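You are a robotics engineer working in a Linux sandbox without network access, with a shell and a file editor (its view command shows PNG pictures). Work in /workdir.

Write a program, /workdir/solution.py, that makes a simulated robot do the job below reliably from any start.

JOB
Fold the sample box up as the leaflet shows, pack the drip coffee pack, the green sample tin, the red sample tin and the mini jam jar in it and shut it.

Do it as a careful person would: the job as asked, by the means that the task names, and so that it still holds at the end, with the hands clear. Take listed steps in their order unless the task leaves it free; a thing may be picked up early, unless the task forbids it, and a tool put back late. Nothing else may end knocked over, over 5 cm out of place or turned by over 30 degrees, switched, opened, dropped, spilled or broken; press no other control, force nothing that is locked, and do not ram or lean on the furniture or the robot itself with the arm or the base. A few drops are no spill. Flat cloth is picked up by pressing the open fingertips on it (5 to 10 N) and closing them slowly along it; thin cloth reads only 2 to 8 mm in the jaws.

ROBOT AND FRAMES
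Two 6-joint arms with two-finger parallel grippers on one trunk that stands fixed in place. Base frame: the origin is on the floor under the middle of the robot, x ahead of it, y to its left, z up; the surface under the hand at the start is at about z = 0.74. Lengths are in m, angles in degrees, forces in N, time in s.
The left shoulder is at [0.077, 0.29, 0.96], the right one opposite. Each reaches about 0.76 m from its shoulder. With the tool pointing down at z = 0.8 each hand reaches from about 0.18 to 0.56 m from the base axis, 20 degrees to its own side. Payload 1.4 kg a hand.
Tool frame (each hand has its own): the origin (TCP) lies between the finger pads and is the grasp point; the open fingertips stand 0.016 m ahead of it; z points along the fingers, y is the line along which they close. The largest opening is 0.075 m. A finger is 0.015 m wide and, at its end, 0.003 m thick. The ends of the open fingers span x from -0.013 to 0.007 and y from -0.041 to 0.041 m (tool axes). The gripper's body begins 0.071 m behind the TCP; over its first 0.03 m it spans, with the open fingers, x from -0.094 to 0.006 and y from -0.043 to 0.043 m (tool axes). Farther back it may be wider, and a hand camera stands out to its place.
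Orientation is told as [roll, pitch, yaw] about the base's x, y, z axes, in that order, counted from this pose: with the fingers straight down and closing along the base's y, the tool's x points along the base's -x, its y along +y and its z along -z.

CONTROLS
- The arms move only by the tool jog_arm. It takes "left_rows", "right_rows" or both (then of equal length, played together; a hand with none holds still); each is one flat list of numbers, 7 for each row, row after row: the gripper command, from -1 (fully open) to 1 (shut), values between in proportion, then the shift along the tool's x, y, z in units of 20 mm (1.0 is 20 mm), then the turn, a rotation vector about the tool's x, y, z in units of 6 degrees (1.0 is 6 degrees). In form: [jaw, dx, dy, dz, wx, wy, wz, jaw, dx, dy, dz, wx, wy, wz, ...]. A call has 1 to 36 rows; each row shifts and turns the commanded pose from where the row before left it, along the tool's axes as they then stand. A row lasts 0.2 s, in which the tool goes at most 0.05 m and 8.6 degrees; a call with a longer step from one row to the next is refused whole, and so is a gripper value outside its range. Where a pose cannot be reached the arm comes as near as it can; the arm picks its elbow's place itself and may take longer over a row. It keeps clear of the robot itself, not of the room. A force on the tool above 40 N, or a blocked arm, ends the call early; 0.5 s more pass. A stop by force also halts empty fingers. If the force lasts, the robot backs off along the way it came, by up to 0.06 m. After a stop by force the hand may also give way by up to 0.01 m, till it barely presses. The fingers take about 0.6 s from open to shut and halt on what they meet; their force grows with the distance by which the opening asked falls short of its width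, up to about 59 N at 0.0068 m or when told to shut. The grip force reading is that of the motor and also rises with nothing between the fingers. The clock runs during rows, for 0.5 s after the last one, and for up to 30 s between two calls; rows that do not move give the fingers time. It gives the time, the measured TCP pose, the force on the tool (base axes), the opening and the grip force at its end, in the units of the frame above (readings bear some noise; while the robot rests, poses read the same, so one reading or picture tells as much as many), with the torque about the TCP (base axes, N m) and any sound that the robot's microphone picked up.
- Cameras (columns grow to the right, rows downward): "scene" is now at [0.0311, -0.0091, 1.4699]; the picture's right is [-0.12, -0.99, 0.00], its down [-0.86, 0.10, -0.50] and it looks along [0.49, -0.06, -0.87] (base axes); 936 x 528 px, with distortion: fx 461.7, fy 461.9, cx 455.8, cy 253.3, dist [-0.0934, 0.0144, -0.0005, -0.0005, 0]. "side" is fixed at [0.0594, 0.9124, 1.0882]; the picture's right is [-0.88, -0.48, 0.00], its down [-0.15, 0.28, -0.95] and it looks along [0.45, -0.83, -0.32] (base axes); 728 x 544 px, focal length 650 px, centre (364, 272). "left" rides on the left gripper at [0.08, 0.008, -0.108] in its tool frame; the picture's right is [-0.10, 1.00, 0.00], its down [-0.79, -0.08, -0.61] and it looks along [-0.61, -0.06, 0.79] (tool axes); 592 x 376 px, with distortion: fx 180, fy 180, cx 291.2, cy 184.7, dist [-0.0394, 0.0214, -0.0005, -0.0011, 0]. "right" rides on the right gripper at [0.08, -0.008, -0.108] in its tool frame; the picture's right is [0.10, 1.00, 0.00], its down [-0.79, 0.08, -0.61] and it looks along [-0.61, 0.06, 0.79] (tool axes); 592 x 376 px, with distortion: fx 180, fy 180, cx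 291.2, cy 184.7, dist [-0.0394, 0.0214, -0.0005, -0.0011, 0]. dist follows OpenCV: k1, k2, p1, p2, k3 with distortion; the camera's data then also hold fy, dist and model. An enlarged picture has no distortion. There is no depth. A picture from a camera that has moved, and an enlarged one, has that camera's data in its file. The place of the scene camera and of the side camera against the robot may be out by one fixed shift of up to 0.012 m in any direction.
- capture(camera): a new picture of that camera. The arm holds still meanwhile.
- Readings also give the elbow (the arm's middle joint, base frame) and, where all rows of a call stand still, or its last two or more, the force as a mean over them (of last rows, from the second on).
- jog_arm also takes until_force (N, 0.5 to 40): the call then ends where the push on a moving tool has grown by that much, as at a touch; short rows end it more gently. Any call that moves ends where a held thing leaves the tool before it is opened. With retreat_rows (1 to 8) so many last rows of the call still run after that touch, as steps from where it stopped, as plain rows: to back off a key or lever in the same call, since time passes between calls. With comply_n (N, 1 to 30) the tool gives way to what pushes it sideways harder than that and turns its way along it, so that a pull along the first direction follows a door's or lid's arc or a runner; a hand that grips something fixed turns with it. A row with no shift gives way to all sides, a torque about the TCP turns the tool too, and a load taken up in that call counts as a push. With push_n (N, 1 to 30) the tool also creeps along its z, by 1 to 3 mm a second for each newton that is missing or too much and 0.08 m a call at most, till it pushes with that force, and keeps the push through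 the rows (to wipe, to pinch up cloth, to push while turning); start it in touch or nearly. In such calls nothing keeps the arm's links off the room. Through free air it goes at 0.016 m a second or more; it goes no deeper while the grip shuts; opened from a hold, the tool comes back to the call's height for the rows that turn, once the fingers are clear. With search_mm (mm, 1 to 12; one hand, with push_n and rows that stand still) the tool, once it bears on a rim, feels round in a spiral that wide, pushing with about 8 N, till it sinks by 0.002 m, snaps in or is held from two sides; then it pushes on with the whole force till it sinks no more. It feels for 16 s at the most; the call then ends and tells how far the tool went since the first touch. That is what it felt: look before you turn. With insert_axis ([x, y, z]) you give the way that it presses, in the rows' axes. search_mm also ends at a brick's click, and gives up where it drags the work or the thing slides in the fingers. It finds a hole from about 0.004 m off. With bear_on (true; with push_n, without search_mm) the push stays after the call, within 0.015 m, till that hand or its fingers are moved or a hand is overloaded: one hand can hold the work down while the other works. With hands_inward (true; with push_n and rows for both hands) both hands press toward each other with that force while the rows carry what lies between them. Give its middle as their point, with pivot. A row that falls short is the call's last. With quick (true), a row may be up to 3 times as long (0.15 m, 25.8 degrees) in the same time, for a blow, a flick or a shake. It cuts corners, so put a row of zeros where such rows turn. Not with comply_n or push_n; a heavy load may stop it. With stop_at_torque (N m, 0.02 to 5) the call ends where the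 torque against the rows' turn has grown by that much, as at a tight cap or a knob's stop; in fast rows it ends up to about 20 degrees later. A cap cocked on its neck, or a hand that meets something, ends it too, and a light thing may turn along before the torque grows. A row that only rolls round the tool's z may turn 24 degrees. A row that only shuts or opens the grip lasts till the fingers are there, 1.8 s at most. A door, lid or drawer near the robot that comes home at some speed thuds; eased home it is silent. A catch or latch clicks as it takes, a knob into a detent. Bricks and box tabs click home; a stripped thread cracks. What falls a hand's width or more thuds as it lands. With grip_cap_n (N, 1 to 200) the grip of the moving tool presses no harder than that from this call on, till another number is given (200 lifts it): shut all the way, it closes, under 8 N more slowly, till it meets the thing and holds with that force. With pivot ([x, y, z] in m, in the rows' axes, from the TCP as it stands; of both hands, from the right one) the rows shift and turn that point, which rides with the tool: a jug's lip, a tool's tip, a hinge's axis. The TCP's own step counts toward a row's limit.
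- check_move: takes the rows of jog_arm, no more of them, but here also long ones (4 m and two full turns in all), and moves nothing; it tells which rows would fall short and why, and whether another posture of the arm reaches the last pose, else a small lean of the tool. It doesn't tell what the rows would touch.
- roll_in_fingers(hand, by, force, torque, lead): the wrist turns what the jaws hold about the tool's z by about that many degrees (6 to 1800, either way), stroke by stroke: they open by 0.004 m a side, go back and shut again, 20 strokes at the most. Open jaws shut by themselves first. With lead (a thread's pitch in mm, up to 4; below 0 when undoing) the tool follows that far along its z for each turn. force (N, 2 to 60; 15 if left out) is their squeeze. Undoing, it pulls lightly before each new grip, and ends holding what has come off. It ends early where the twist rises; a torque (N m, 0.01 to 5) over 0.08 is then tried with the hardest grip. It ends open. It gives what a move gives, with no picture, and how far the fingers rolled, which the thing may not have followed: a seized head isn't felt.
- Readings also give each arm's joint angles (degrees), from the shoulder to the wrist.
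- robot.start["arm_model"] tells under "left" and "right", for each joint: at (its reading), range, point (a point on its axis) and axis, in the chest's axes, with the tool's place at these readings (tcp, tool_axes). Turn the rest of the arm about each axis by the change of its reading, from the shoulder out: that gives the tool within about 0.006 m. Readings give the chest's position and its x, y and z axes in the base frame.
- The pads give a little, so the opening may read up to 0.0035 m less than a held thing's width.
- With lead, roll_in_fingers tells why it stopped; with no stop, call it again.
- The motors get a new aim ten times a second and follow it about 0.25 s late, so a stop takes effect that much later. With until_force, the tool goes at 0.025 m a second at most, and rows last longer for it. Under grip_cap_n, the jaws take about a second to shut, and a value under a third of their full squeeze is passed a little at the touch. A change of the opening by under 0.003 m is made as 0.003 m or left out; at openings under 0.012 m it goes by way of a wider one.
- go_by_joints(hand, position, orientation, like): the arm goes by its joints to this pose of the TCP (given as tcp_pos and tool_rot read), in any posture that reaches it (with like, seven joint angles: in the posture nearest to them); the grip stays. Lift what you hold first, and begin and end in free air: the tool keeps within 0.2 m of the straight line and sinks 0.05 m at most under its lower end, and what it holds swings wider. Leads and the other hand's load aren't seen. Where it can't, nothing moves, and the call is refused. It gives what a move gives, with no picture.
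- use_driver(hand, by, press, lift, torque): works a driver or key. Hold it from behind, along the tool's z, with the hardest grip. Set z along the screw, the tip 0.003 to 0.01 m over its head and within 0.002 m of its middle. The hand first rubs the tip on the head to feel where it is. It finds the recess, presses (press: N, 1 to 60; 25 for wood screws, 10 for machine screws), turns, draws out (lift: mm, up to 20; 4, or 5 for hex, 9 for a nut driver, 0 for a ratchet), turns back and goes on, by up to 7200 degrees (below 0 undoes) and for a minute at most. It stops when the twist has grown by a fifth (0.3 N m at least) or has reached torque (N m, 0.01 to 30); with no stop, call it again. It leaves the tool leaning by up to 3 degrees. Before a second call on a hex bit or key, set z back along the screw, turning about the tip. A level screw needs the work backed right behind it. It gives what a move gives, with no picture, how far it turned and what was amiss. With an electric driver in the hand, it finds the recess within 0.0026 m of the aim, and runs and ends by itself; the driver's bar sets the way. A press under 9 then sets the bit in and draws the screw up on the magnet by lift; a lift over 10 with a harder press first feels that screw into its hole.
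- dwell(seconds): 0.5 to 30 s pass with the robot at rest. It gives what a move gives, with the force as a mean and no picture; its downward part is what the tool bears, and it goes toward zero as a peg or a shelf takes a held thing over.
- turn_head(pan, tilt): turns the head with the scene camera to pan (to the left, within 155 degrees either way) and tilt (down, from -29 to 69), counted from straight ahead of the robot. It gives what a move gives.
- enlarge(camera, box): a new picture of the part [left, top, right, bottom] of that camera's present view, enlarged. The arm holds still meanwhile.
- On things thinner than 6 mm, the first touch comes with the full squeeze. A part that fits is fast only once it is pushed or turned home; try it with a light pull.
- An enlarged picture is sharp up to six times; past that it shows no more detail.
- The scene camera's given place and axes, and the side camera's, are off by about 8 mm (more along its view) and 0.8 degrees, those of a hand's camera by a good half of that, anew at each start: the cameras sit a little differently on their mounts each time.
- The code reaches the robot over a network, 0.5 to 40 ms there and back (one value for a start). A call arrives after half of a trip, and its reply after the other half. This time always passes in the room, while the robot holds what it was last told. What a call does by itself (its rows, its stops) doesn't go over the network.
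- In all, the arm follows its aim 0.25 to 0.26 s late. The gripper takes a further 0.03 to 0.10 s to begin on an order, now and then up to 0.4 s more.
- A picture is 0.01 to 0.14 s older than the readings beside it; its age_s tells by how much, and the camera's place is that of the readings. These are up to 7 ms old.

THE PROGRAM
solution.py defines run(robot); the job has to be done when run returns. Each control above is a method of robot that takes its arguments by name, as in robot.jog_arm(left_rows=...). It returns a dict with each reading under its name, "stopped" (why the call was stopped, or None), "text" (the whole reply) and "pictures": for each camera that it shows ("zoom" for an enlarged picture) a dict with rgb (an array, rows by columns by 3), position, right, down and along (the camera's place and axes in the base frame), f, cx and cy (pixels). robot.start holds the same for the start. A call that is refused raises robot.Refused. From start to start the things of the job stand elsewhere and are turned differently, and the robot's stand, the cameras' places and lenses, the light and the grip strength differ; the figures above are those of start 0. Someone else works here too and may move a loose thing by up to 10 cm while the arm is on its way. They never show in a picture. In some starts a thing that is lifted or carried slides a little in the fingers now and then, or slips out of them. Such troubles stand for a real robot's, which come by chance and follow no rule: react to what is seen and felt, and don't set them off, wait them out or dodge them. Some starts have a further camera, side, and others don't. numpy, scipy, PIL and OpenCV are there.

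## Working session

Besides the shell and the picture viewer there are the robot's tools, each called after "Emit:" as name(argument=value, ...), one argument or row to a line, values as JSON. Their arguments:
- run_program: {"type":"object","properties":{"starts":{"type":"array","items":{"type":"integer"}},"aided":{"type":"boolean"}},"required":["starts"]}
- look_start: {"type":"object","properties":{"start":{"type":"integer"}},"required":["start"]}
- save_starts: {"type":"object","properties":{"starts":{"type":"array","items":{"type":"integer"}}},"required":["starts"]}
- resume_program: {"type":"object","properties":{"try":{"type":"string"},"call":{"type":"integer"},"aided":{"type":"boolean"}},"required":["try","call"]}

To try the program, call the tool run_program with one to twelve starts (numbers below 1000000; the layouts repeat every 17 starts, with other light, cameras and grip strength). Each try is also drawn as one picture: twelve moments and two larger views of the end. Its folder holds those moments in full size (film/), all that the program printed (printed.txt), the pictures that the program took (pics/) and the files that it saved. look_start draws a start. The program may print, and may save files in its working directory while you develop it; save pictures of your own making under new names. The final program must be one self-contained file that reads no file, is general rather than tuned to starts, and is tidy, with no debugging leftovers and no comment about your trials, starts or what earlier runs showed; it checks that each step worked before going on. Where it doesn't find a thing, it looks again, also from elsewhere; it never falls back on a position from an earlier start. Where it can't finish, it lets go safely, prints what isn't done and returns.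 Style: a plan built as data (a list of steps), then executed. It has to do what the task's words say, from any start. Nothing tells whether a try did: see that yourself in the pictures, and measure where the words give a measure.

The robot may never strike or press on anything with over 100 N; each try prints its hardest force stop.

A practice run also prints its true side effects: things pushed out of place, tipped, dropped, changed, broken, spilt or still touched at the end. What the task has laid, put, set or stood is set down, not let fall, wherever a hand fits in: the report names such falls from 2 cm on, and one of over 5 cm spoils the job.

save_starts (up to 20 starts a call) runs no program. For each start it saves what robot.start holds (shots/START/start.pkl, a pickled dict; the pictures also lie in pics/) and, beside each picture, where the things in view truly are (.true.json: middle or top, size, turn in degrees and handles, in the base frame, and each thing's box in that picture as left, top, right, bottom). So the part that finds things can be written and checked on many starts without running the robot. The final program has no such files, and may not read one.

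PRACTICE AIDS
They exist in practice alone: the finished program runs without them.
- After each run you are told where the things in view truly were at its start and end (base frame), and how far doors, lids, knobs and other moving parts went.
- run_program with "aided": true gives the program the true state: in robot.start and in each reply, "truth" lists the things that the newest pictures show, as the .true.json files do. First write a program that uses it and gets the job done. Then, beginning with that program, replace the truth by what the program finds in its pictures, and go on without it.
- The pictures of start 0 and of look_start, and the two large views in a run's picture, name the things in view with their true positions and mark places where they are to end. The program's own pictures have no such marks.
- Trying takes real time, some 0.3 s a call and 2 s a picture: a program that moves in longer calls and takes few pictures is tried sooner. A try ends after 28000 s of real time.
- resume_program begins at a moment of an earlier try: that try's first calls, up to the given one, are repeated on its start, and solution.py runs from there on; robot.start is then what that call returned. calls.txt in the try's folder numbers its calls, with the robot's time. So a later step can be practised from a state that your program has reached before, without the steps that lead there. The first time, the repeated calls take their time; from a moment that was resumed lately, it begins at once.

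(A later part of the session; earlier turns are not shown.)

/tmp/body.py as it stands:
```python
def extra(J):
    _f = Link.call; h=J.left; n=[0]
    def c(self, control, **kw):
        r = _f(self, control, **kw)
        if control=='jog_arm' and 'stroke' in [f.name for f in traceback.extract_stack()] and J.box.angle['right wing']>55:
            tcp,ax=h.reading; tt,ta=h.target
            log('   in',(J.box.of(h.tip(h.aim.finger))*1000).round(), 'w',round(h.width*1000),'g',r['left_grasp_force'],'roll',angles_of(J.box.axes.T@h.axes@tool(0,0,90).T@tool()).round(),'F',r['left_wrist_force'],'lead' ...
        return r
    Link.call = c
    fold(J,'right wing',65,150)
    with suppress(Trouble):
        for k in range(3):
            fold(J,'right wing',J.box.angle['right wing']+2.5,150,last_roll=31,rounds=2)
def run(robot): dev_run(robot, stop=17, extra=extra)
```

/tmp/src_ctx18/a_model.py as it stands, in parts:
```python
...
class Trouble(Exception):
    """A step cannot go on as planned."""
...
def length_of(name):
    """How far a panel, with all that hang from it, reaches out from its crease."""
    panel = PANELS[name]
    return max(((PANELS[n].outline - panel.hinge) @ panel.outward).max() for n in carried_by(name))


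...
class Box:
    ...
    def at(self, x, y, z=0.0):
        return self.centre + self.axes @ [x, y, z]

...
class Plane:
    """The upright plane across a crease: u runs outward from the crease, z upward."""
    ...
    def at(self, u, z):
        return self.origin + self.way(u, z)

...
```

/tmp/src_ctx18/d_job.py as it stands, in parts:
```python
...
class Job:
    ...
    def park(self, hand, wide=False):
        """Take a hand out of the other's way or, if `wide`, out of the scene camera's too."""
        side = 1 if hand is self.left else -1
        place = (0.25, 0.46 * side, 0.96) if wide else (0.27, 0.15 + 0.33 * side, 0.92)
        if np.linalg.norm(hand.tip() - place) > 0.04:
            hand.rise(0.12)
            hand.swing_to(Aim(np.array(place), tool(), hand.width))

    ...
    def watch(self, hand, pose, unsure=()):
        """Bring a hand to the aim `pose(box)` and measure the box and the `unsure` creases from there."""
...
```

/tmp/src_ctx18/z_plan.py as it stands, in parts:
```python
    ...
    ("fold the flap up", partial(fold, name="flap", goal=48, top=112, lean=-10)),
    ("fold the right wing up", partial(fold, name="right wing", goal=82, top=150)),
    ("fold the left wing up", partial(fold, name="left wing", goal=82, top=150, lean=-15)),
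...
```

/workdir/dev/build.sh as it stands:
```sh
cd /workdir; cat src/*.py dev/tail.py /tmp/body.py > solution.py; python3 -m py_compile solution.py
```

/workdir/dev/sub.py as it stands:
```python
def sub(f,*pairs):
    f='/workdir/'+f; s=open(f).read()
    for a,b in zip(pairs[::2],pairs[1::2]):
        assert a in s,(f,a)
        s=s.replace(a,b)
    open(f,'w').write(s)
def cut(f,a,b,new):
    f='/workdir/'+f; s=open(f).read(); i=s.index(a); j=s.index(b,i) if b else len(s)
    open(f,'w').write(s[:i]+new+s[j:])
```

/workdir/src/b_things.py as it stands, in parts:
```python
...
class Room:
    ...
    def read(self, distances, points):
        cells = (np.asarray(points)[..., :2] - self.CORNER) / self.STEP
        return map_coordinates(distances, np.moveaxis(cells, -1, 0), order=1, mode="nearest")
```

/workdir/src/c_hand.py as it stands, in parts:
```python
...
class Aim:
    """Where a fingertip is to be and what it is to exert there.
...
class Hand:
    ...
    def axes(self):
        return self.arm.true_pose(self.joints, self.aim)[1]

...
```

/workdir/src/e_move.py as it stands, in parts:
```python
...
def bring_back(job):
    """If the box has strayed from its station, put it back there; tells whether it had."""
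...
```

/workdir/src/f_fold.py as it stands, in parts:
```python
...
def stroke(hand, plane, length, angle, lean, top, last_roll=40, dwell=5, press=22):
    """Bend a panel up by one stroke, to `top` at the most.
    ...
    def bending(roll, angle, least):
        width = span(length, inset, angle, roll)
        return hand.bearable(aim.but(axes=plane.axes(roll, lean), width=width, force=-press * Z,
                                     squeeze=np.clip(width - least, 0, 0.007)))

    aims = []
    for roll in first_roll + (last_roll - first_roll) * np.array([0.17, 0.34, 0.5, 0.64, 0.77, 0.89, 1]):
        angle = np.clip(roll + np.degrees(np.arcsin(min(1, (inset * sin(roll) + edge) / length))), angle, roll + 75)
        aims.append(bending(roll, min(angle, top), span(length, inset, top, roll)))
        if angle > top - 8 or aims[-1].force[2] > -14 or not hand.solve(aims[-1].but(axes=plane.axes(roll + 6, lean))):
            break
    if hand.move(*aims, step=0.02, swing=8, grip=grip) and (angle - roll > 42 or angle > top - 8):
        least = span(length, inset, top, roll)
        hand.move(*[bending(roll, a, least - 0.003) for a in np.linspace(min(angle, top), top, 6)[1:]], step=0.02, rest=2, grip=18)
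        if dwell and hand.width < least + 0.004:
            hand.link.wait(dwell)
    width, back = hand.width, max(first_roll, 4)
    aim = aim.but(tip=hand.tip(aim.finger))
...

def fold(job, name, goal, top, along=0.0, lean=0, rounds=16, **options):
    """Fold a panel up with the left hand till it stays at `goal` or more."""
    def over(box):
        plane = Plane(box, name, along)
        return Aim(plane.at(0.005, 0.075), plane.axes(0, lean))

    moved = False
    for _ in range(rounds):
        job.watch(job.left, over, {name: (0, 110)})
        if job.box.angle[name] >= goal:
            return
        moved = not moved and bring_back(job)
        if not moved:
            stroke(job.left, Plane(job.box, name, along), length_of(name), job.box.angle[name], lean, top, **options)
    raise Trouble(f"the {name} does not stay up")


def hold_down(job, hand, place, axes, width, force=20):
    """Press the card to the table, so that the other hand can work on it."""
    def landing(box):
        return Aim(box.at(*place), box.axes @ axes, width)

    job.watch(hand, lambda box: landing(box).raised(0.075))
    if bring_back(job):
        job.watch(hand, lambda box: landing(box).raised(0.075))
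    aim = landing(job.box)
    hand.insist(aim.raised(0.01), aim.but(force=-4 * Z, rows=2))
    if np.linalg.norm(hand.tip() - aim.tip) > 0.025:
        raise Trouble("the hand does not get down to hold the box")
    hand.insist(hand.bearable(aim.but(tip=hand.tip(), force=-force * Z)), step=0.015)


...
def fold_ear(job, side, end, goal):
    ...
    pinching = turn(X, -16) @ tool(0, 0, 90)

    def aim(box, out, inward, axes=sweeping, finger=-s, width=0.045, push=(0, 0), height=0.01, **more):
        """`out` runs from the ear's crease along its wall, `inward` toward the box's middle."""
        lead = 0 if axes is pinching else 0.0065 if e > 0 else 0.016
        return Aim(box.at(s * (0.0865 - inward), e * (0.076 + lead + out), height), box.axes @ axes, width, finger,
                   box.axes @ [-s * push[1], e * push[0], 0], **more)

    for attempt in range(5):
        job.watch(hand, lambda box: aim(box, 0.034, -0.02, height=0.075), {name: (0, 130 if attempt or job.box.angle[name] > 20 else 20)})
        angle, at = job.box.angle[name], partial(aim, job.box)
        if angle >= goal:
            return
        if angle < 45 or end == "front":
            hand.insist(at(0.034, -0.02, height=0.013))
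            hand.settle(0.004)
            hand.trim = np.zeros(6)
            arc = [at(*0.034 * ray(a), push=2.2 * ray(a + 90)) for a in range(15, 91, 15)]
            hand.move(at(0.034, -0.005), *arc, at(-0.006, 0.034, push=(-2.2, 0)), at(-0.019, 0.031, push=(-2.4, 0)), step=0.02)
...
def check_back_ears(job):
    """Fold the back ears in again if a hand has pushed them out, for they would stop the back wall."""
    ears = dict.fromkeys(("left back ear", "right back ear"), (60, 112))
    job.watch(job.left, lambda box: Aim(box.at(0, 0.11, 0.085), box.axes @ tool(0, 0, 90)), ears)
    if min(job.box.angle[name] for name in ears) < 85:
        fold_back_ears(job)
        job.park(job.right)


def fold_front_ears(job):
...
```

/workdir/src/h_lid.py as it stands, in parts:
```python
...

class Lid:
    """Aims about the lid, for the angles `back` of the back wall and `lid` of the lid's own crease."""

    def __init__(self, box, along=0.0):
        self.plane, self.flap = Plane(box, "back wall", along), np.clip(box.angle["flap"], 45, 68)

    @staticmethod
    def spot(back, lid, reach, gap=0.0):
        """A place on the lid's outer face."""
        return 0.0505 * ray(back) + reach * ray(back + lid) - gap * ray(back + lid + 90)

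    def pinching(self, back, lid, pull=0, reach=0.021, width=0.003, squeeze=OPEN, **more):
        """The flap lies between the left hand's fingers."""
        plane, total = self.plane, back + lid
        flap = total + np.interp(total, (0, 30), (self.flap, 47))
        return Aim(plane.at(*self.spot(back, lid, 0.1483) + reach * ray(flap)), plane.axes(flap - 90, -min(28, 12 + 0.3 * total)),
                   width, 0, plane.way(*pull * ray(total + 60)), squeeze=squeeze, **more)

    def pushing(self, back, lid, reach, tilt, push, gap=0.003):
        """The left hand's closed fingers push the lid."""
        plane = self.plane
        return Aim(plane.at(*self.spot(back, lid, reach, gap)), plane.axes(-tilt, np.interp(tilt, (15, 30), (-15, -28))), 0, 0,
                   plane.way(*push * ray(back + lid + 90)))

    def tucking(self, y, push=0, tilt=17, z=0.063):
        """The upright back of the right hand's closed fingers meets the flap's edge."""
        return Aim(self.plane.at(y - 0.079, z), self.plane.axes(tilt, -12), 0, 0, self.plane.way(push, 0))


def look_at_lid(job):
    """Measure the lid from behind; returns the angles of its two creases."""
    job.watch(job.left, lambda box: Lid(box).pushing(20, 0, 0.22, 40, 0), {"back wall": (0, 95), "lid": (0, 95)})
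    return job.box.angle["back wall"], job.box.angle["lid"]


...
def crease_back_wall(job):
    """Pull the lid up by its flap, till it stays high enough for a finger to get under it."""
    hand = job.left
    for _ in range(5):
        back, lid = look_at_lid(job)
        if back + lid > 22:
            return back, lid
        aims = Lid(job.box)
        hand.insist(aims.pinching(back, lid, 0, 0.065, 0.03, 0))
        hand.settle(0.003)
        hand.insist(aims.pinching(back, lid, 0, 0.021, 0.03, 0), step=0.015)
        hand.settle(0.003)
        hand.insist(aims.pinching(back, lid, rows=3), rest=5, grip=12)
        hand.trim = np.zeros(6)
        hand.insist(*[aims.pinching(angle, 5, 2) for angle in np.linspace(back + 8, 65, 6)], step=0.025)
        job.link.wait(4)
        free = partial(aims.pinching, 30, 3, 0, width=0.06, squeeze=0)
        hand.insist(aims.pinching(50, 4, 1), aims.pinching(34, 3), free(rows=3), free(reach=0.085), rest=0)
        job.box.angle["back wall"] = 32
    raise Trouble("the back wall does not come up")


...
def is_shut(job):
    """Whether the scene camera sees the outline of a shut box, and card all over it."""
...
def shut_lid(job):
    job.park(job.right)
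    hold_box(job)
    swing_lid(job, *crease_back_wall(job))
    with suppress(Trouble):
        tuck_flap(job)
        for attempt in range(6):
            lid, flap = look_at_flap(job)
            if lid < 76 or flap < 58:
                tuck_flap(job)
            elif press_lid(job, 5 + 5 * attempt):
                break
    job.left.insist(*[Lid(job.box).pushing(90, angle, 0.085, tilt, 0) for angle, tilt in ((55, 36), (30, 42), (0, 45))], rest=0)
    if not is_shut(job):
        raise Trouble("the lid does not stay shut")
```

Emit:
resume_program(
  try="145_start53",
  call=554,
  aided=true,
)

```text
start 53: the program ran to its end; ended at 869 s after 132 calls; force stops 0; side effects: none; picture: runs/148_start53/film.png
truly, at the start (base frame, m): sample box middle [0.479, 0.123, 0.741], turned -27.0 degrees; drip coffee pack middle [0.489, -0.297, 0.754], turned 61.0 degrees; sample box inside top [0.48, 0.124, 0.743], turned -27.0 degrees; sample tin middle [0.624, -0.115, 0.754], turned -159.0 degrees; sample tin middle [0.361, -0.121, 0.754], turned 11.0 degrees; mini jam jar middle [0.397, -0.198, 0.757], turned 133.0 degrees; sample box left front ear middle [0.332, 0.081, 0.741], turned to -0.0 degrees (shut 90.0, open 0.0); sample box inner wall middle [0.405, -0.02, 0.741], turned to -0.0 degrees (shut 90.0, open 0.0); sample box wall top middle [0.418, 0.005, 0.741], turned to -0.0 degrees (shut 90.0, open 0.0); sample box left side middle [0.38, 0.174, 0.741], turned to 0.0 degrees (shut 90.0, open 0.0); sample box front wall middle [0.431, 0.03, 0.741], turned to -0.0 degrees (shut 90.0, open 0.0); sample box right front ear middle [0.53, -0.022, 0.741], turned to -0.0 degrees (shut 90.0, open 0.0); sample box left back ear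 middle [0.428, 0.266, 0.741], turned to 0.0 degrees (shut 90.0, open 0.0); sample box back wall middle [0.527, 0.215, 0.741], turned to -0.0 degrees (shut 90.0, open 0.0); sample box right side middle [0.579, 0.071, 0.741], turned to 0.0 degrees (shut 90.0, open 0.0)
truly, at the end (base frame, m): sample box middle [0.359, 0.065, 0.742], turned 1.0 degrees; drip coffee pack middle [0.489, -0.297, 0.754], turned 61.0 degrees; sample box inside top [0.359, 0.067, 0.743], turned 1.0 degrees; sample tin middle [0.538, -0.388, 0.755], turned -159.0 degrees; sample tin middle [0.336, -0.278, 0.755], turned 11.0 degrees; mini jam jar middle [0.398, -0.226, 0.757], turned 133.0 degrees; sample box right lid wing middle [0.439, 0.274, 0.76], turned to 80.3 degrees (shut 90.0, open 0.0); sample box lid middle [0.353, 0.268, 0.741], turned to 0.0 degrees (shut 90.0, open 0.0); sample box right back ear middle [0.415, 0.139, 0.766], turned to 95.7 degrees (shut 90.0, open 0.0); sample box lid flap middle [0.351, 0.351, 0.76], turned to 63.2 degrees (shut 90.0, open 0.0); sample box back wall middle [0.356, 0.169, 0.742], turned to -0.0 degrees (shut 90.0, open 0.0); sample box right side middle [0.445, 0.067, 0.767], turned to 90.2 degrees (shut 90.0, open 0.0); sample box left back ear middle [0.298, 0.138, 0.767], turned to 92.5 degrees (shut 90.0, open 0.0); sample box left lid wing middle [0.252, 0.269, 0.742], turned to 0.8 degrees (shut 90.0, open 0.0); sample box wall top middle [0.361, -0.011, 0.792], turned to 80.1 degrees (shut 90.0, open 0.0); sample box front wall middle [0.361, -0.014, 0.767], turned to 89.5 degrees (shut 90.0, open 0.0)
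truly, parts that move: sample box left front ear turns from 90 (shut) to 0 (open) degrees: -0 at the start, -0 to -0 on the way, -0 at the end; sample box inner wall turns from 90 (shut) to 0 (open) degrees: -0 at the start, -0 to 99 on the way, 98.9 at the end; sample box wall top turns from 90 (shut) to 0 (open) degrees: -0 at the start, -0 to 80.1 on the way, 80.1 at the end; sample box left side turns from 90 (shut) to 0 (open) degrees: 0 at the start, 0 to 88.8 on the way, 88.8 at the end; sample box front wall turns from 90 (shut) to 0 (open) degrees: -0 at the start, -0 to 89.5 on the way, 89.5 at the end; sample box right front ear turns from 90 (shut) to 0 (open) degrees: -0 at the start, -0 to 89.6 on the way, 89.6 at the end; sample box left back ear turns from 90 (shut) to 0 (open) degrees: 0 at the start, 0 to 92.7 on the way, 92.5 at the end; sample box back wall turns from 90 (shut) to 0 (open) degrees: -0 at the start, -0.4 to 1.9 on the way, -0 at the end
```

```bash
cd /workdir; cut -c1-190 runs/148_start53/log.txt
```

```text
701 resumed /workdir/runs/147_start53/steps.pkl fold the right wing up 0.0
701 == 17 fold the right wing up (call 554, real 0) [0.374 0.069 y-7 t0 L=89 R=90 LFe=90 RFe=90 LBe=93 RBe=96 F=90 T=80 I=99 Fl=64]
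704   fit [ 3.9 -0.7] 0 err [-9.4 -1.5] 0.2 RW=5/0 (0.3s)
717   fit [3.1 0.1] 0 err [-8.3 -1.4] 0.2 RW=16/10 (0.3s)
728    !! stopped in row 7 (left hand): the arm was blocked (hand on something outside) c
738   fit [-5.  -0.3] 1 err [-9.3 -0.7] -0.1 RW=26/26 RBe=89/96 (0.3s)
753   fit [-17.7  -4.3] 4 err [-9.  -0.1] 0.2 RW=36/38 RBe=89/96 (0.3s)
756   fit [-1.8 -1.2] -0 err [-10.8  -1.2] 0.1 RW=36/38 RBe=89/96 (0.3s)
759   fit [ 7.9 -4. ] 0 err [-2.9 -5.2] 0.2 RBe=89/96 (0.5s)
770    !! row 6 (row 6: joint 4 at its end (1 is at the shoulder) c
774    !! stopped in row 2 (left hand): the arm was blocked c
775   fit FAILED [0.373 0.074 y-6 t0 L=89 R=90 LFe=90 RFe=90 LBe=93 RBe=96 F=90 T=80 I=99 Fl=63 RW=38]
777   fit [-2.5  1. ] 1 err [-4.9 -7.6] -0.3 RBe=88/96 (0.1s)
782   fit [-3.8  6.8] -0 err [-8.7 -0.8] -0.3 RW=36/38 RBe=88/96 (0.3s)
801   fit [-5.8 -1.7] 2 err [-8.5 -1.5] -0.2 RW=72/74 RBe=88/96 (0.3s)
803   fit [-1.1 -0.6] -0 err [-9.6 -2.1] -0.2 RW=71/74 RBe=87/96 (0.3s)
806   fit [-11.1   5.1] 0 err [-20.7   3. ] 0.1 RBe=87/96 (0.5s)
818    !! row 6 (row 6: joint 4 at its end (1 is at the shoulder) c
821   fit [-9.3  0.3] -0 err [-12.7  -2.3] 0.0 RBe=87/96 (0.1s)
831   fit [ 29.7 -13.3] 1 err [-6.7 -5.9] 0.3 RBe=88/96 (0.1s)
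832   fit [-6.5  2.7] 0 err [-13.2  -3.1] 0.4 RBe=88/96 (0.1s)
845   fit [-2.2 -1.8] 0 err [-7.6 -5.4] 0.2 RW=67/73 RBe=88/96 (0.1s)
850   fit [-1.6  4.3] 0 err [-9.2 -1.1] 0.2 RW=71/73 RBe=87/96 (0.3s)
852    in [ 38. 204.   8.] w 74 g 0.1 roll [  0.  12. 180.] F [2.6, -1.6, -0.9] lead [-1.  1.  1.] [0. 0. 0.] 4
852    in [ 37. 204.   8.] w 74 g 0.1 roll [   0.   12. -180.] F [1.6, -0.8, -0.1] lead [0. 2. 2.] [0. 0. 0.] 2
854    in [ 24. 205.   5.] w 74 g 0.1 roll [   0.   10. -180.] F [0.2, 0.7, 28.4] lead [-56.  -5. -60.] [10. -5. -2.] 5
856    in [ 25. 206.   6.] w 61 g 0.1 roll [  -0.   11. -180.] F [1.2, -0.1, 25.2] lead [-64.  -5. -53.] [12. -6. -2.] 7
858    in [ 28. 204.   4.] w 47 g 0.1 roll [   1.   31. -180.] F [1.9, -1.0, 14.0] lead [-78.   6. -43.] [16. -3. -2.] 8
861    !! stopped in row 7 (left hand): the arm was blocked (hand on something outside) c
861    in [ 44. 205.  12.] w 26 g 0.1 roll [ -0.  35. 180.] F [1.6, 0.1, -0.9] lead [-97.   9. -46.] [21. -3. -2.] 7
870    in [ 20. 205.   7.] w 75 g 0.0 roll [ -0.   9. 180.] F [-0.7, 0.1, -0.8] lead [13. -2.  6.] [-3.  0. -0.] 12
```

```bash
cd /workdir; grep -n "bearable" src/*.py | cut -c1-170; python3 - <<'E'
exec(open('/workdir/dev/sub.py').read())
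sub('src/f_fold.py','squeeze=np.clip(width - least, 0, 0.007)))','squeeze=np.clip(width - least, 0, 0.007)), 0.08)','force[2] > -14','force[2] > -12.5')
s=open('/tmp/body.py').read().replace(",last_roll=31","").replace(">55",">-55").replace("if control=='jog_arm' and","if control=='jog_arm' and kw.get('grip_cap_n') and")
open('/tmp/body.py','w').write(s)
E
sh dev/build.sh
```

```text
src/c_hand.py:172:    def bearable(self, aim, limit=0.09):
src/e_move.py:68:        hand.move(*[hand.bearable(on_base(box, force=drag)) for box in way_to(job, goal)], step=0.015, rest=2)
src/f_fold.py:27:        return hand.bearable(aim.but(force=-force * Z, torque=np.cross(share * OPEN * plane.out, -force * Z), rows=2))
src/f_fold.py:40:        return hand.bearable(aim.but(axes=plane.axes(roll, lean), width=width, force=-press * Z,
src/f_fold.py:91:    hand.insist(hand.bearable(aim.but(tip=hand.tip(), force=-force * Z)), step=0.015)
src/g_front.py:135:        hand.insist(hand.bearable(aim.but(tip=aim.tip + offset), 0.08), rest=0, step=0.02, grip=30)
src/g_front.py:181:        hand.move(aim.but(force=-5 * Z, rows=2), hand.bearable(aim.but(force=-press * Z)), step=0.01, rest=6)
```

Emit:
resume_program(
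  try="145_start53",
  call=554,
  aided=true,
)

```text
start 53: the program ran to its end; ended at 959 s after 206 calls; force stops 0; side effects: none; picture: runs/149_start53/film.png
truly, at the start (base frame, m): sample box middle [0.479, 0.123, 0.741], turned -27.0 degrees; drip coffee pack middle [0.489, -0.297, 0.754], turned 61.0 degrees; sample box inside top [0.48, 0.124, 0.743], turned -27.0 degrees; sample tin middle [0.624, -0.115, 0.754], turned -159.0 degrees; sample tin middle [0.361, -0.121, 0.754], turned 11.0 degrees; mini jam jar middle [0.397, -0.198, 0.757], turned 133.0 degrees; sample box left front ear middle [0.332, 0.081, 0.741], turned to -0.0 degrees (shut 90.0, open 0.0); sample box inner wall middle [0.405, -0.02, 0.741], turned to -0.0 degrees (shut 90.0, open 0.0); sample box wall top middle [0.418, 0.005, 0.741], turned to -0.0 degrees (shut 90.0, open 0.0); sample box left side middle [0.38, 0.174, 0.741], turned to 0.0 degrees (shut 90.0, open 0.0); sample box front wall middle [0.431, 0.03, 0.741], turned to -0.0 degrees (shut 90.0, open 0.0); sample box right front ear middle [0.53, -0.022, 0.741], turned to -0.0 degrees (shut 90.0, open 0.0); sample box left back ear middle [0.428, 0.266, 0.741], turned to 0.0 degrees (shut 90.0, open 0.0); sample box back wall middle [0.527, 0.215, 0.741], turned to -0.0 degrees (shut 90.0, open 0.0); sample box right side middle [0.579, 0.071, 0.741], turned to 0.0 degrees (shut 90.0, open 0.0)
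truly, at the end (base frame, m): sample box middle [0.366, 0.072, 0.742], turned -4.0 degrees; drip coffee pack middle [0.489, -0.297, 0.754], turned 61.0 degrees; sample box inside top [0.366, 0.073, 0.743], turned -4.0 degrees; sample tin middle [0.538, -0.388, 0.755], turned -159.0 degrees; sample tin middle [0.336, -0.278, 0.755], turned 11.0 degrees; mini jam jar middle [0.398, -0.226, 0.757], turned 133.0 degrees; sample box right lid wing middle [0.46, 0.272, 0.761], turned to 92.4 degrees (shut 90.0, open 0.0); sample box lid middle [0.379, 0.274, 0.741], turned to 0.0 degrees (shut 90.0, open 0.0); sample box lid flap middle [0.385, 0.357, 0.76], turned to 63.2 degrees (shut 90.0, open 0.0); sample box back wall middle [0.372, 0.176, 0.742], turned to -0.0 degrees (shut 90.0, open 0.0); sample box right back ear middle [0.429, 0.14, 0.767], turned to 95.7 degrees (shut 90.0, open 0.0); sample box left lid wing middle [0.278, 0.284, 0.742], turned to 0.7 degrees (shut 90.0, open 0.0); sample box left back ear middle [0.312, 0.15, 0.767], turned to 92.4 degrees (shut 90.0, open 0.0); sample box right side middle [0.452, 0.066, 0.767], turned to 89.7 degrees (shut 90.0, open 0.0); sample box wall top middle [0.361, -0.004, 0.792], turned to 80.1 degrees (shut 90.0, open 0.0); sample box left side middle [0.279, 0.077, 0.767], turned to 88.8 degrees (shut 90.0, open 0.0)
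truly, parts that move: sample box left front ear turns from 90 (shut) to 0 (open) degrees: -0 at the start, -0 to -0 on the way, -0 at the end; sample box inner wall turns from 90 (shut) to 0 (open) degrees: -0 at the start, -0 to 99 on the way, 98.9 at the end; sample box wall top turns from 90 (shut) to 0 (open) degrees: -0 at the start, -0 to 80.1 on the way, 80.1 at the end; sample box left side turns from 90 (shut) to 0 (open) degrees: 0 at the start, 0 to 88.8 on the way, 88.8 at the end; sample box front wall turns from 90 (shut) to 0 (open) degrees: -0 at the start, -0 to 89.5 on the way, 89.5 at the end; sample box right front ear turns from 90 (shut) to 0 (open) degrees: -0 at the start, -0 to 89.6 on the way, 89.6 at the end; sample box left back ear turns from 90 (shut) to 0 (open) degrees: 0 at the start, 0 to 92.7 on the way, 92.4 at the end; sample box back wall turns from 90 (shut) to 0 (open) degrees: -0 at the start, -1 to 2 on the way, -0 at the end
```

```bash
cd /workdir; cut -c1-170 runs/149_start53/log.txt | grep -v "0.1s)"
```

```text
701 resumed /workdir/runs/148_start53/steps.pkl fold the right wing up 0.0
701 == 17 fold the right wing up (call 554, real 0) [0.374 0.069 y-7 t0 L=89 R=90 LFe=90 RFe=90 LBe=93 RBe=96 F=90 T=80 I=99 Fl=64]
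704   fit [ 4.1 -1.1] -0 err [-9.2 -1.9] 0.2 RW=2/0 (0.3s)
711    in [ 51. 205.   7.] w 68 g 15.8 roll [  -0.   -2. -180.] F [5.9, -2.0, 25.9] lead [-54.  -7. -67.] [10. -6. -0.] 7
714    in [ 53. 204.   5.] w 54 g 0.1 roll [   1.   35. -180.] F [3.8, -0.8, 7.7] lead [-68.   8. -41.] [14. -2. -1.] 9
717   fit [1.3 0.6] -0 err [-8.9 -1.3] 0.1 RW=18/14 (0.3s)
724    in [ 45. 204.   8.] w 72 g 14.8 roll [   0.   -1. -180.] F [1.1, -1.2, 24.2] lead [-30. -11. -64.] [ 5. -6. -0.] 7
726    in [ 49. 204.   5.] w 51 g 0.1 roll [   1.   36. -180.] F [4.7, -1.1, 6.6] lead [-67.   6. -39.] [15. -1. -1.] 9
728    in [ 46. 203.   5.] w 18 g 0.0 roll [   1.   36. -180.] F [2.0, 0.4, 9.2] lead [-67.   9. -37.] [15. -1. -1.] 7
737   fit [-9.5 -0.5] 2 err [-8.4 -0.8] 0.5 RW=25/27 RBe=90/96 (0.3s)
740   fit [-13.8   6.6] 0 err [-22.2   5.8] 1.0 RBe=90/96 (0.5s)
754   fit FAILED [0.399 0.047 y-7 t0 L=89 R=90 LFe=90 RFe=90 LBe=93 RBe=96 F=90 T=80 I=99 Fl=63 RW=27]
773   fit [-1.5  3.9] 0 err [-8.5 -1.6] 0.2 RW=26/27 RBe=89/96 (0.3s)
779    in [ 41. 204.   8.] w 72 g 13.2 roll [  -0.   -0. -180.] F [1.3, 0.3, 24.9] lead [-31. -10. -64.] [ 5. -6. -0.] 7
782    in [ 45. 202.   5.] w 44 g 1.6 roll [   1.   35. -179.] F [2.5, 0.0, 8.3] lead [-66.   9. -39.] [14. -2. -1.] 8
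784    in [ 48. 202.  10.] w 33 g 16.3 roll [   1.   38. -179.] F [2.4, -1.6, 10.6] lead [-78.  10. -45.] [17. -1. -1.] 7
788   fit [-18.8  -3.6] 4 err [-7.3 -1.2] 0.6 RW=28/30 RBe=89/96 (0.3s)
790   fit [-2.7 -0.7] 0 err [-10.   -1.9] 0.7 RW=28/30 RBe=89/96 (0.3s)
804    !! row 1 (row 1: joint 4 at its end (1 is at the shoulder) c
836   fit [-1.7  6.1] 0 err [-9.9 -1.6] 0.3 RW=28/30 RBe=89/96 (0.3s)
842    in [ 42. 204.   8.] w 71 g 12.9 roll [  -0.   -0. -180.] F [1.7, -0.1, 24.8] lead [-31. -10. -63.] [ 4. -6. -0.] 7
845    in [ 46. 202.   5.] w 41 g 0.7 roll [   1.   35. -180.] F [4.2, 0.2, 6.8] lead [-67.   8. -38.] [14. -2. -1.] 9
847    in [ 48. 202.  11.] w 30 g 12.1 roll [   2.   38. -179.] F [2.6, -1.3, 9.7] lead [-77.   9. -46.] [17. -1. -0.] 7
851   fit [-19.9  -4. ] 4 err [-8.8  0.4] -0.2 RW=35/37 RBe=89/96 (0.3s)
854   fit [-2.3 -1.6] -0 err [-11.1  -1.2] -0.2 RW=35/37 RBe=89/96 (0.3s)
856   fit [ 8.5 -3.4] 0 err [-2.6 -4.6] -0.2 RBe=88/96 (0.5s)
871   fit FAILED [0.372 0.075 y-7 t0 L=89 R=90 LFe=90 RFe=90 LBe=92 RBe=96 F=90 T=80 I=99 Fl=63 RW=37]
878   fit [-2.5  6.2] -0 err [-8.  -1.9] -0.2 RW=36/37 RBe=88/96 (0.3s)
884    in [ 38. 204.   8.] w 67 g 0.6 roll [  -0.    0. -180.] F [1.4, -1.1, 23.9] lead [-31. -11. -61.] [ 5. -6. -0.] 7
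886    in [ 40. 203.   5.] w 35 g 0.1 roll [   1.   35. -180.] F [3.8, 1.0, 8.2] lead [-65.   7. -37.] [14. -2. -1.] 9
888    in [ 40. 202.   5.] w 20 g 0.0 roll [   1.   36. -180.] F [3.9, 0.1, 7.8] lead [-68.   7. -37.] [15. -1. -1.] 7
897   fit [-7.4  0.8] 2 err [-7.4 -1.1] 0.6 RW=70/72 RBe=87/96 (0.3s)
899   fit [-1.1 -0.5] 0 err [-8.5 -1.7] 0.6 RW=70/72 RBe=87/96 (0.3s)
905    in [ 25. 205.   5.] w 61 g 0.1 roll [  -0.   11. -180.] F [0.6, 0.1, 27.0] lead [-60.  -6. -51.] [11. -5. -2.] 7
907    in [ 28. 204.   4.] w 42 g 0.0 roll [   1.   40. -180.] F [2.0, 0.8, 10.0] lead [-67.   7. -40.] [15. -1. -1.] 8
909    in [ 29. 204.   3.] w 23 g 0.0 roll [   0.   40. -180.] F [3.9, 1.7, 7.6] lead [-69.   8. -38.] [15. -2. -1.] 7
918   fit [-2.6  0.5] 0 err [-10.1  -0.2] -0.2 RW=83/88 RBe=87/96 (0.3s)
920   fit [0.5 0. ] 0 err [-9.6 -0.2] -0.1 RW=84/88 RBe=87/96 (0.3s)
926    in [ 23. 206.   5.] w 52 g 0.1 roll [  -0.   11. -180.] F [0.5, -1.3, 27.9] lead [-63.  -5. -49.] [12. -5. -1.] 7
928    in [ 26. 204.   4.] w 41 g 0.1 roll [   1.   40. -180.] F [2.2, -0.4, 10.5] lead [-67.   8. -40.] [15. -1. -1.] 8
930    in [ 26. 203.   3.] w 21 g 0.0 roll [   1.   40. -180.] F [3.0, 0.9, 7.7] lead [-69.   9. -38.] [16. -1. -1.] 7
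940   fit [-0.6 -1. ] 0 err [-9.2 -1.1] -0.0 RW=84/89 RBe=86/96 (0.3s)
947    in [ 24. 205.   5.] w 54 g 0.1 roll [  -0.   11. -180.] F [-0.2, 0.0, 26.2] lead [-63.  -5. -48.] [12. -5. -1.] 7
949    in [ 27. 203.   4.] w 42 g 0.0 roll [   0.   40. -180.] F [2.1, 0.6, 9.8] lead [-67.   8. -38.] [15. -2. -1.] 8
951    in [ 25. 203.   3.] w 22 g 0.0 roll [   1.   40. -180.] F [3.3, 0.0, 7.4] lead [-66.   8. -37.] [15. -1. -1.] 7
```

```bash
cd /workdir; python3 - <<'E'
exec(open('/workdir/dev/sub.py').read())
cut('src/f_fold.py','def fold(job, name','def hold_down','''def fold(job, name, goal, top, along=0.0, lean=0, wish=0, **options):
    """Fold a panel up with the left hand till it stays at `goal` or more; `wish` is worth one more stroke."""
    def over(box):
        plane = Plane(box, name, along)
        return Aim(plane.at(0.005, 0.075), plane.axes(0, lean))

    moved = False
    for _ in range(18):
        job.watch(job.left, over, {name: (0, 110)})
        angle = job.box.angle[name]
        if angle >= max(goal, wish):
            return
        moved = not moved and bring_back(job)
        if not moved:
            stroke(job.left, Plane(job.box, name, along), length_of(name), angle, lean, top, **options)
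            wish = wish if angle < 66 else 0
    raise Trouble(f"the {name} does not stay up")


''')
sub('src/z_plan.py','goal=82, top=150','goal=82, wish=87, top=150')
sub('src/h_lid.py','''    job.park(job.right)
    back, lid = look_at_lid(job)
    if back + lid > 140''','''    job.park(job.right, wide=True)
    back, lid = look_at_lid(job)
    if back + lid > 140''',
'''    for _ in range(5):
        back, lid = look_at_lid(job)
        if back + lid > 22:''','''    for attempt in range(5):
        back, lid = look_at_lid(job)
        if back + lid > 22 - 2 * attempt:''',
'''    if not is_shut(job):
''','''    if not is_shut(job):
        job.box.angle.update(SPRUNG)
''','''class Lid:''','''SPRUNG = {"back wall": 46, "lid": 20, "flap": 52}      # a lid that has not caught comes to rest about so


class Lid:''')
E
echo 'def run(robot): dev_run(robot, tries=3)' > /tmp/body.py; sh dev/build.sh; grep -c blocked runs/145*/log.txt
```

```text
runs/145_start19/log.txt:10
runs/145_start34/log.txt:1
runs/145_start40/log.txt:0
runs/145_start42/log.txt:0
runs/145_start43/log.txt:0
runs/145_start44/log.txt:2
runs/145_start47/log.txt:0
runs/145_start48/log.txt:0
runs/145_start49/log.txt:0
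runs/145_start50/log.txt:3
runs/145_start53/log.txt:6
runs/145_start59/log.txt:0
```

Emit:
resume_program(
  try="146_start53",
  call=864,
  aided=true,
)

```text
start 53: the program ran to its end; ended at 1365 s after 211 calls; force stops 0; side effects: none; picture: runs/150_start53/film.png
truly, at the start (base frame, m): sample box middle [0.479, 0.123, 0.741], turned -27.0 degrees; drip coffee pack middle [0.489, -0.297, 0.754], turned 61.0 degrees; sample box inside top [0.48, 0.124, 0.743], turned -27.0 degrees; sample tin middle [0.624, -0.115, 0.754], turned -159.0 degrees; sample tin middle [0.361, -0.121, 0.754], turned 11.0 degrees; mini jam jar middle [0.397, -0.198, 0.757], turned 133.0 degrees; sample box left front ear middle [0.332, 0.081, 0.741], turned to -0.0 degrees (shut 90.0, open 0.0); sample box inner wall middle [0.405, -0.02, 0.741], turned to -0.0 degrees (shut 90.0, open 0.0); sample box wall top middle [0.418, 0.005, 0.741], turned to -0.0 degrees (shut 90.0, open 0.0); sample box left side middle [0.38, 0.174, 0.741], turned to 0.0 degrees (shut 90.0, open 0.0); sample box front wall middle [0.431, 0.03, 0.741], turned to -0.0 degrees (shut 90.0, open 0.0); sample box right front ear middle [0.53, -0.022, 0.741], turned to -0.0 degrees (shut 90.0, open 0.0); sample box left back ear middle [0.428, 0.266, 0.741], turned to 0.0 degrees (shut 90.0, open 0.0); sample box back wall middle [0.527, 0.215, 0.741], turned to -0.0 degrees (shut 90.0, open 0.0); sample box right side middle [0.579, 0.071, 0.741], turned to 0.0 degrees (shut 90.0, open 0.0)
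truly, at the end (base frame, m): sample box middle [0.386, 0.06, 0.741], turned -8.0 degrees; drip coffee pack middle [0.362, 0.098, 0.757], turned -6.0 degrees; sample box inside top [0.386, 0.062, 0.743], turned -8.0 degrees; sample tin middle [0.345, 0.039, 0.758], turned -152.0 degrees; sample tin middle [0.417, 0.032, 0.758], turned 64.0 degrees; mini jam jar middle [0.431, 0.095, 0.76], turned -174.0 degrees; sample box left back ear middle [0.338, 0.142, 0.767], turned to 93.2 degrees (shut 90.0, open 0.0); sample box back wall middle [0.397, 0.14, 0.767], turned to 88.0 degrees (shut 90.0, open 0.0); sample box right back ear middle [0.454, 0.126, 0.766], turned to 93.6 degrees (shut 90.0, open 0.0); sample box left lid wing middle [0.306, 0.075, 0.77], turned to 90.6 degrees (shut 90.0, open 0.0); sample box left side middle [0.3, 0.072, 0.767], turned to 89.7 degrees (shut 90.0, open 0.0)
truly, parts that move: sample box left front ear turns from 90 (shut) to 0 (open) degrees: -0 at the start, -0 to 89.6 on the way, 89.6 at the end; sample box inner wall turns from 90 (shut) to 0 (open) degrees: -0 at the start, -0 to 98.9 on the way, 98.3 at the end; sample box wall top turns from 90 (shut) to 0 (open) degrees: -0 at the start, -0 to 80.8 on the way, 80.8 at the end; sample box left side turns from 90 (shut) to 0 (open) degrees: 0 at the start, 0 to 89.7 on the way, 89.7 at the end; sample box front wall turns from 90 (shut) to 0 (open) degrees: -0 at the start, -0 to 89.5 on the way, 89.5 at the end; sample box right front ear turns from 90 (shut) to 0 (open) degrees: -0 at the start, -0 to -0 on the way, -0 at the end; sample box left back ear turns from 90 (shut) to 0 (open) degrees: 0 at the start, 0 to 94.9 on the way, 93.2 at the end; sample box back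 wall turns from 90 (shut) to 0 (open) degrees: -0 at the start, -0 to 90.7 on the way, 88 at the end
```

```bash
cd /workdir; cut -c1-200 runs/150_start53/log.txt | grep -v "(0.1s)"
```

```text
1083 resumed /workdir/runs/146_start53/steps.pkl shut the lid 0.0
1083 == 23 shut the lid (call 864, real 1) [0.375 0.074 y-6 t0 L=89 R=91 LFe=90 RFe=90 LBe=91 RBe=96 F=90 T=80 I=99 Fl=63 LW=91 RW=85]
1100   fit [1.  1.1] 0 err [-12.4   0. ] 0.5 B=1/0 Lid=-0/-0 RBe=87/96 (0.8s)
1124   fit [-2.   1.1] 0 err [-14.4   1.2] 0.6 B=28/26 Lid=-1/10 RBe=88/96 (0.9s)
1152   fit [  2.4 -52.3] 5 err [-14.   -0.2] 0.4 Lid=97/30 Fl=69/52 RBe=88/96 (2.5s)
1157   fit [ 0.9 -1.6] -0 err [-13.1  -1.8] 0.2 Lid=98/30 Fl=67/52 RBe=88/96 LFe=84/90 (2.6s)
1165   fit FAILED [0.382 -0.036 y6 t0 L=89 R=90 LFe=90 RFe=90 LBe=93 RBe=96 F=90 T=80 I=99 B=46 Lid=19 Fl=52 LW=91 RW=83]
1165 FAILED Trouble('the lid does not stay shut') [('shut_lid', 1967)] [0.382 -0.036 y6 t0 L=89 R=90 LFe=90 RFe=90 LBe=93 RBe=96 F=90 T=80 I=99 B=46 Lid=19 Fl=52 LW=91 RW=83]
1168 == 13 lay the lid flat (call 918, real 134) [0.382 -0.036 y6 t0 L=89 R=90 LFe=90 RFe=90 LBe=93 RBe=96 F=90 T=80 I=99 B=46 Lid=19 Fl=52 LW=91 RW=83]
1170   fit [  4.1 -57.4] 7 err [-14.   -0.2] 0.1 B=45/46 Lid=19/19 RBe=87/96 LFe=84/90 (2.1s)
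1174   fit [-1.  -2.6] -0 err [-15.   -2.8] 0.1 B=44/46 Lid=21/19 RBe=87/96 LFe=84/90 (0.9s)
1180    !! row 2 (row 2: joint 4 at its end (1 is at the shoulder) travel
1194   fit [1.2 2.3] 0 err [-13.8  -0.5] 0.5 B=2/2 Lid=4/4 RBe=87/96 LFe=84/90 (0.9s)
1194 == 14 set the box for packing (call 937, real 163) [0.382 -0.036 y6 t0 L=89 R=90 LFe=90 RFe=90 LBe=93 RBe=96 F=90 T=80 I=99 B=2 Lid=4 Fl=52 LW=91 RW=83]
1213 == 15 check the back ears (call 951, real 187) [0.380 0.065 y-8 t0 L=89 R=90 LFe=90 RFe=90 LBe=93 RBe=96 F=90 T=80 I=99 B=2 Lid=4 Fl=52 LW=91 RW=83]
1215   fit [-4.6  3.9] 0 err [-11.2  -0.3] 0.6 RW=77/83 RBe=98/96 LBe=97/93 (0.6s)
1215 == 16 fold the flap up (call 955, real 190) [0.380 0.065 y-8 t0 L=89 R=90 LFe=90 RFe=90 LBe=93 RBe=96 F=90 T=80 I=99 B=2 Lid=4 Fl=52 LW=91 RW=83]
1218   fit [-1.9 -0.5] -0 err [-13.1  -0.8] 0.5 Fl=51/52 (0.4s)
1218 == 17 fold the right wing up (call 959, real 194) [0.380 0.065 y-8 t0 L=89 R=90 LFe=90 RFe=90 LBe=93 RBe=96 F=90 T=80 I=99 B=2 Lid=4 Fl=52 LW=91 RW=83]
1221   fit [ 5.6 -0.8] -0 err [-7.5 -1.5] 0.5 RW=81/83 (0.3s)
1241   fit [-1.8  1.4] 1 err [-8.4  0.8] 0.5 RW=87/87 (0.3s)
1241 == 18 fold the left wing up (call 974, real 224) [0.379 0.064 y-7 t0 L=89 R=90 LFe=90 RFe=90 LBe=93 RBe=96 F=90 T=80 I=99 Lid=4 Fl=52 LW=91 RW=87]
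1243   fit [-5.5 -0.9] -0 err [-13.9  -0. ] 0.4 LW=90/91 (0.3s)
1243 == 19 pack the coffee pack (call 978, real 227) [0.379 0.064 y-7 t0 L=89 R=90 LFe=90 RFe=90 LBe=93 RBe=96 F=90 T=80 I=99 Lid=4 Fl=52 LW=91 RW=87]
1250 == 20 pack the green tin (call 985, real 232) [0.379 0.064 y-7 t0 L=89 R=90 LFe=90 RFe=90 LBe=93 RBe=96 F=90 T=80 I=99 Lid=4 Fl=52 LW=91 RW=87]
1252   green tin 0.96 [327.7  39.5] moved [-1.1 -0.8] err [-82.3   3.5] z0.758 t0
1252 == 21 pack the red tin (call 990, real 236) [0.379 0.064 y-7 t0 L=89 R=90 LFe=90 RFe=90 LBe=93 RBe=96 F=90 T=80 I=99 Lid=4 Fl=52 LW=91 RW=87]
1254 == 22 pack the jam jar (call 995, real 239) [0.379 0.064 y-7 t0 L=89 R=90 LFe=90 RFe=90 LBe=93 RBe=96 F=90 T=80 I=99 Lid=4 Fl=52 LW=91 RW=87]
1256 == 23 shut the lid (call 1000, real 242) [0.379 0.064 y-7 t0 L=89 R=90 LFe=90 RFe=90 LBe=93 RBe=96 F=90 T=80 I=99 Lid=4 Fl=52 LW=91 RW=87]
1274   fit [ 1.1 -1.2] -0 err [-12.4   0.6] 0.4 B=2/1 Lid=4/4 (0.9s)
1299   fit [-1.   1.9] 0 err [-13.3   2.6] 0.7 B=13/11 Lid=7/18 (1.0s)
1327   fit [-0.6 -3.2] -0 err [-13.9  -0.7] 0.5 Lid=66/66 Fl=55/54 (0.8s)
1343   fit [ 7.  -3.4] -1 err [-13.9  -0.1] 0.6 Lid=87/85 Fl=87/94 (0.8s)
1359   fit [0.8 0.2] -0 err [-13.1   0.1] 0.5 Lid=96/94 Fl=68/86 (0.8s)
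1365 == 24 end (call 1075, real 386) [0.386 0.060 y-8 t0 L=90 R=90 LFe=90 RFe=90 LBe=93 RBe=94 F=90 T=81 I=98 B=88 Lid=94 Fl=86 LW=91 RW=88]
```

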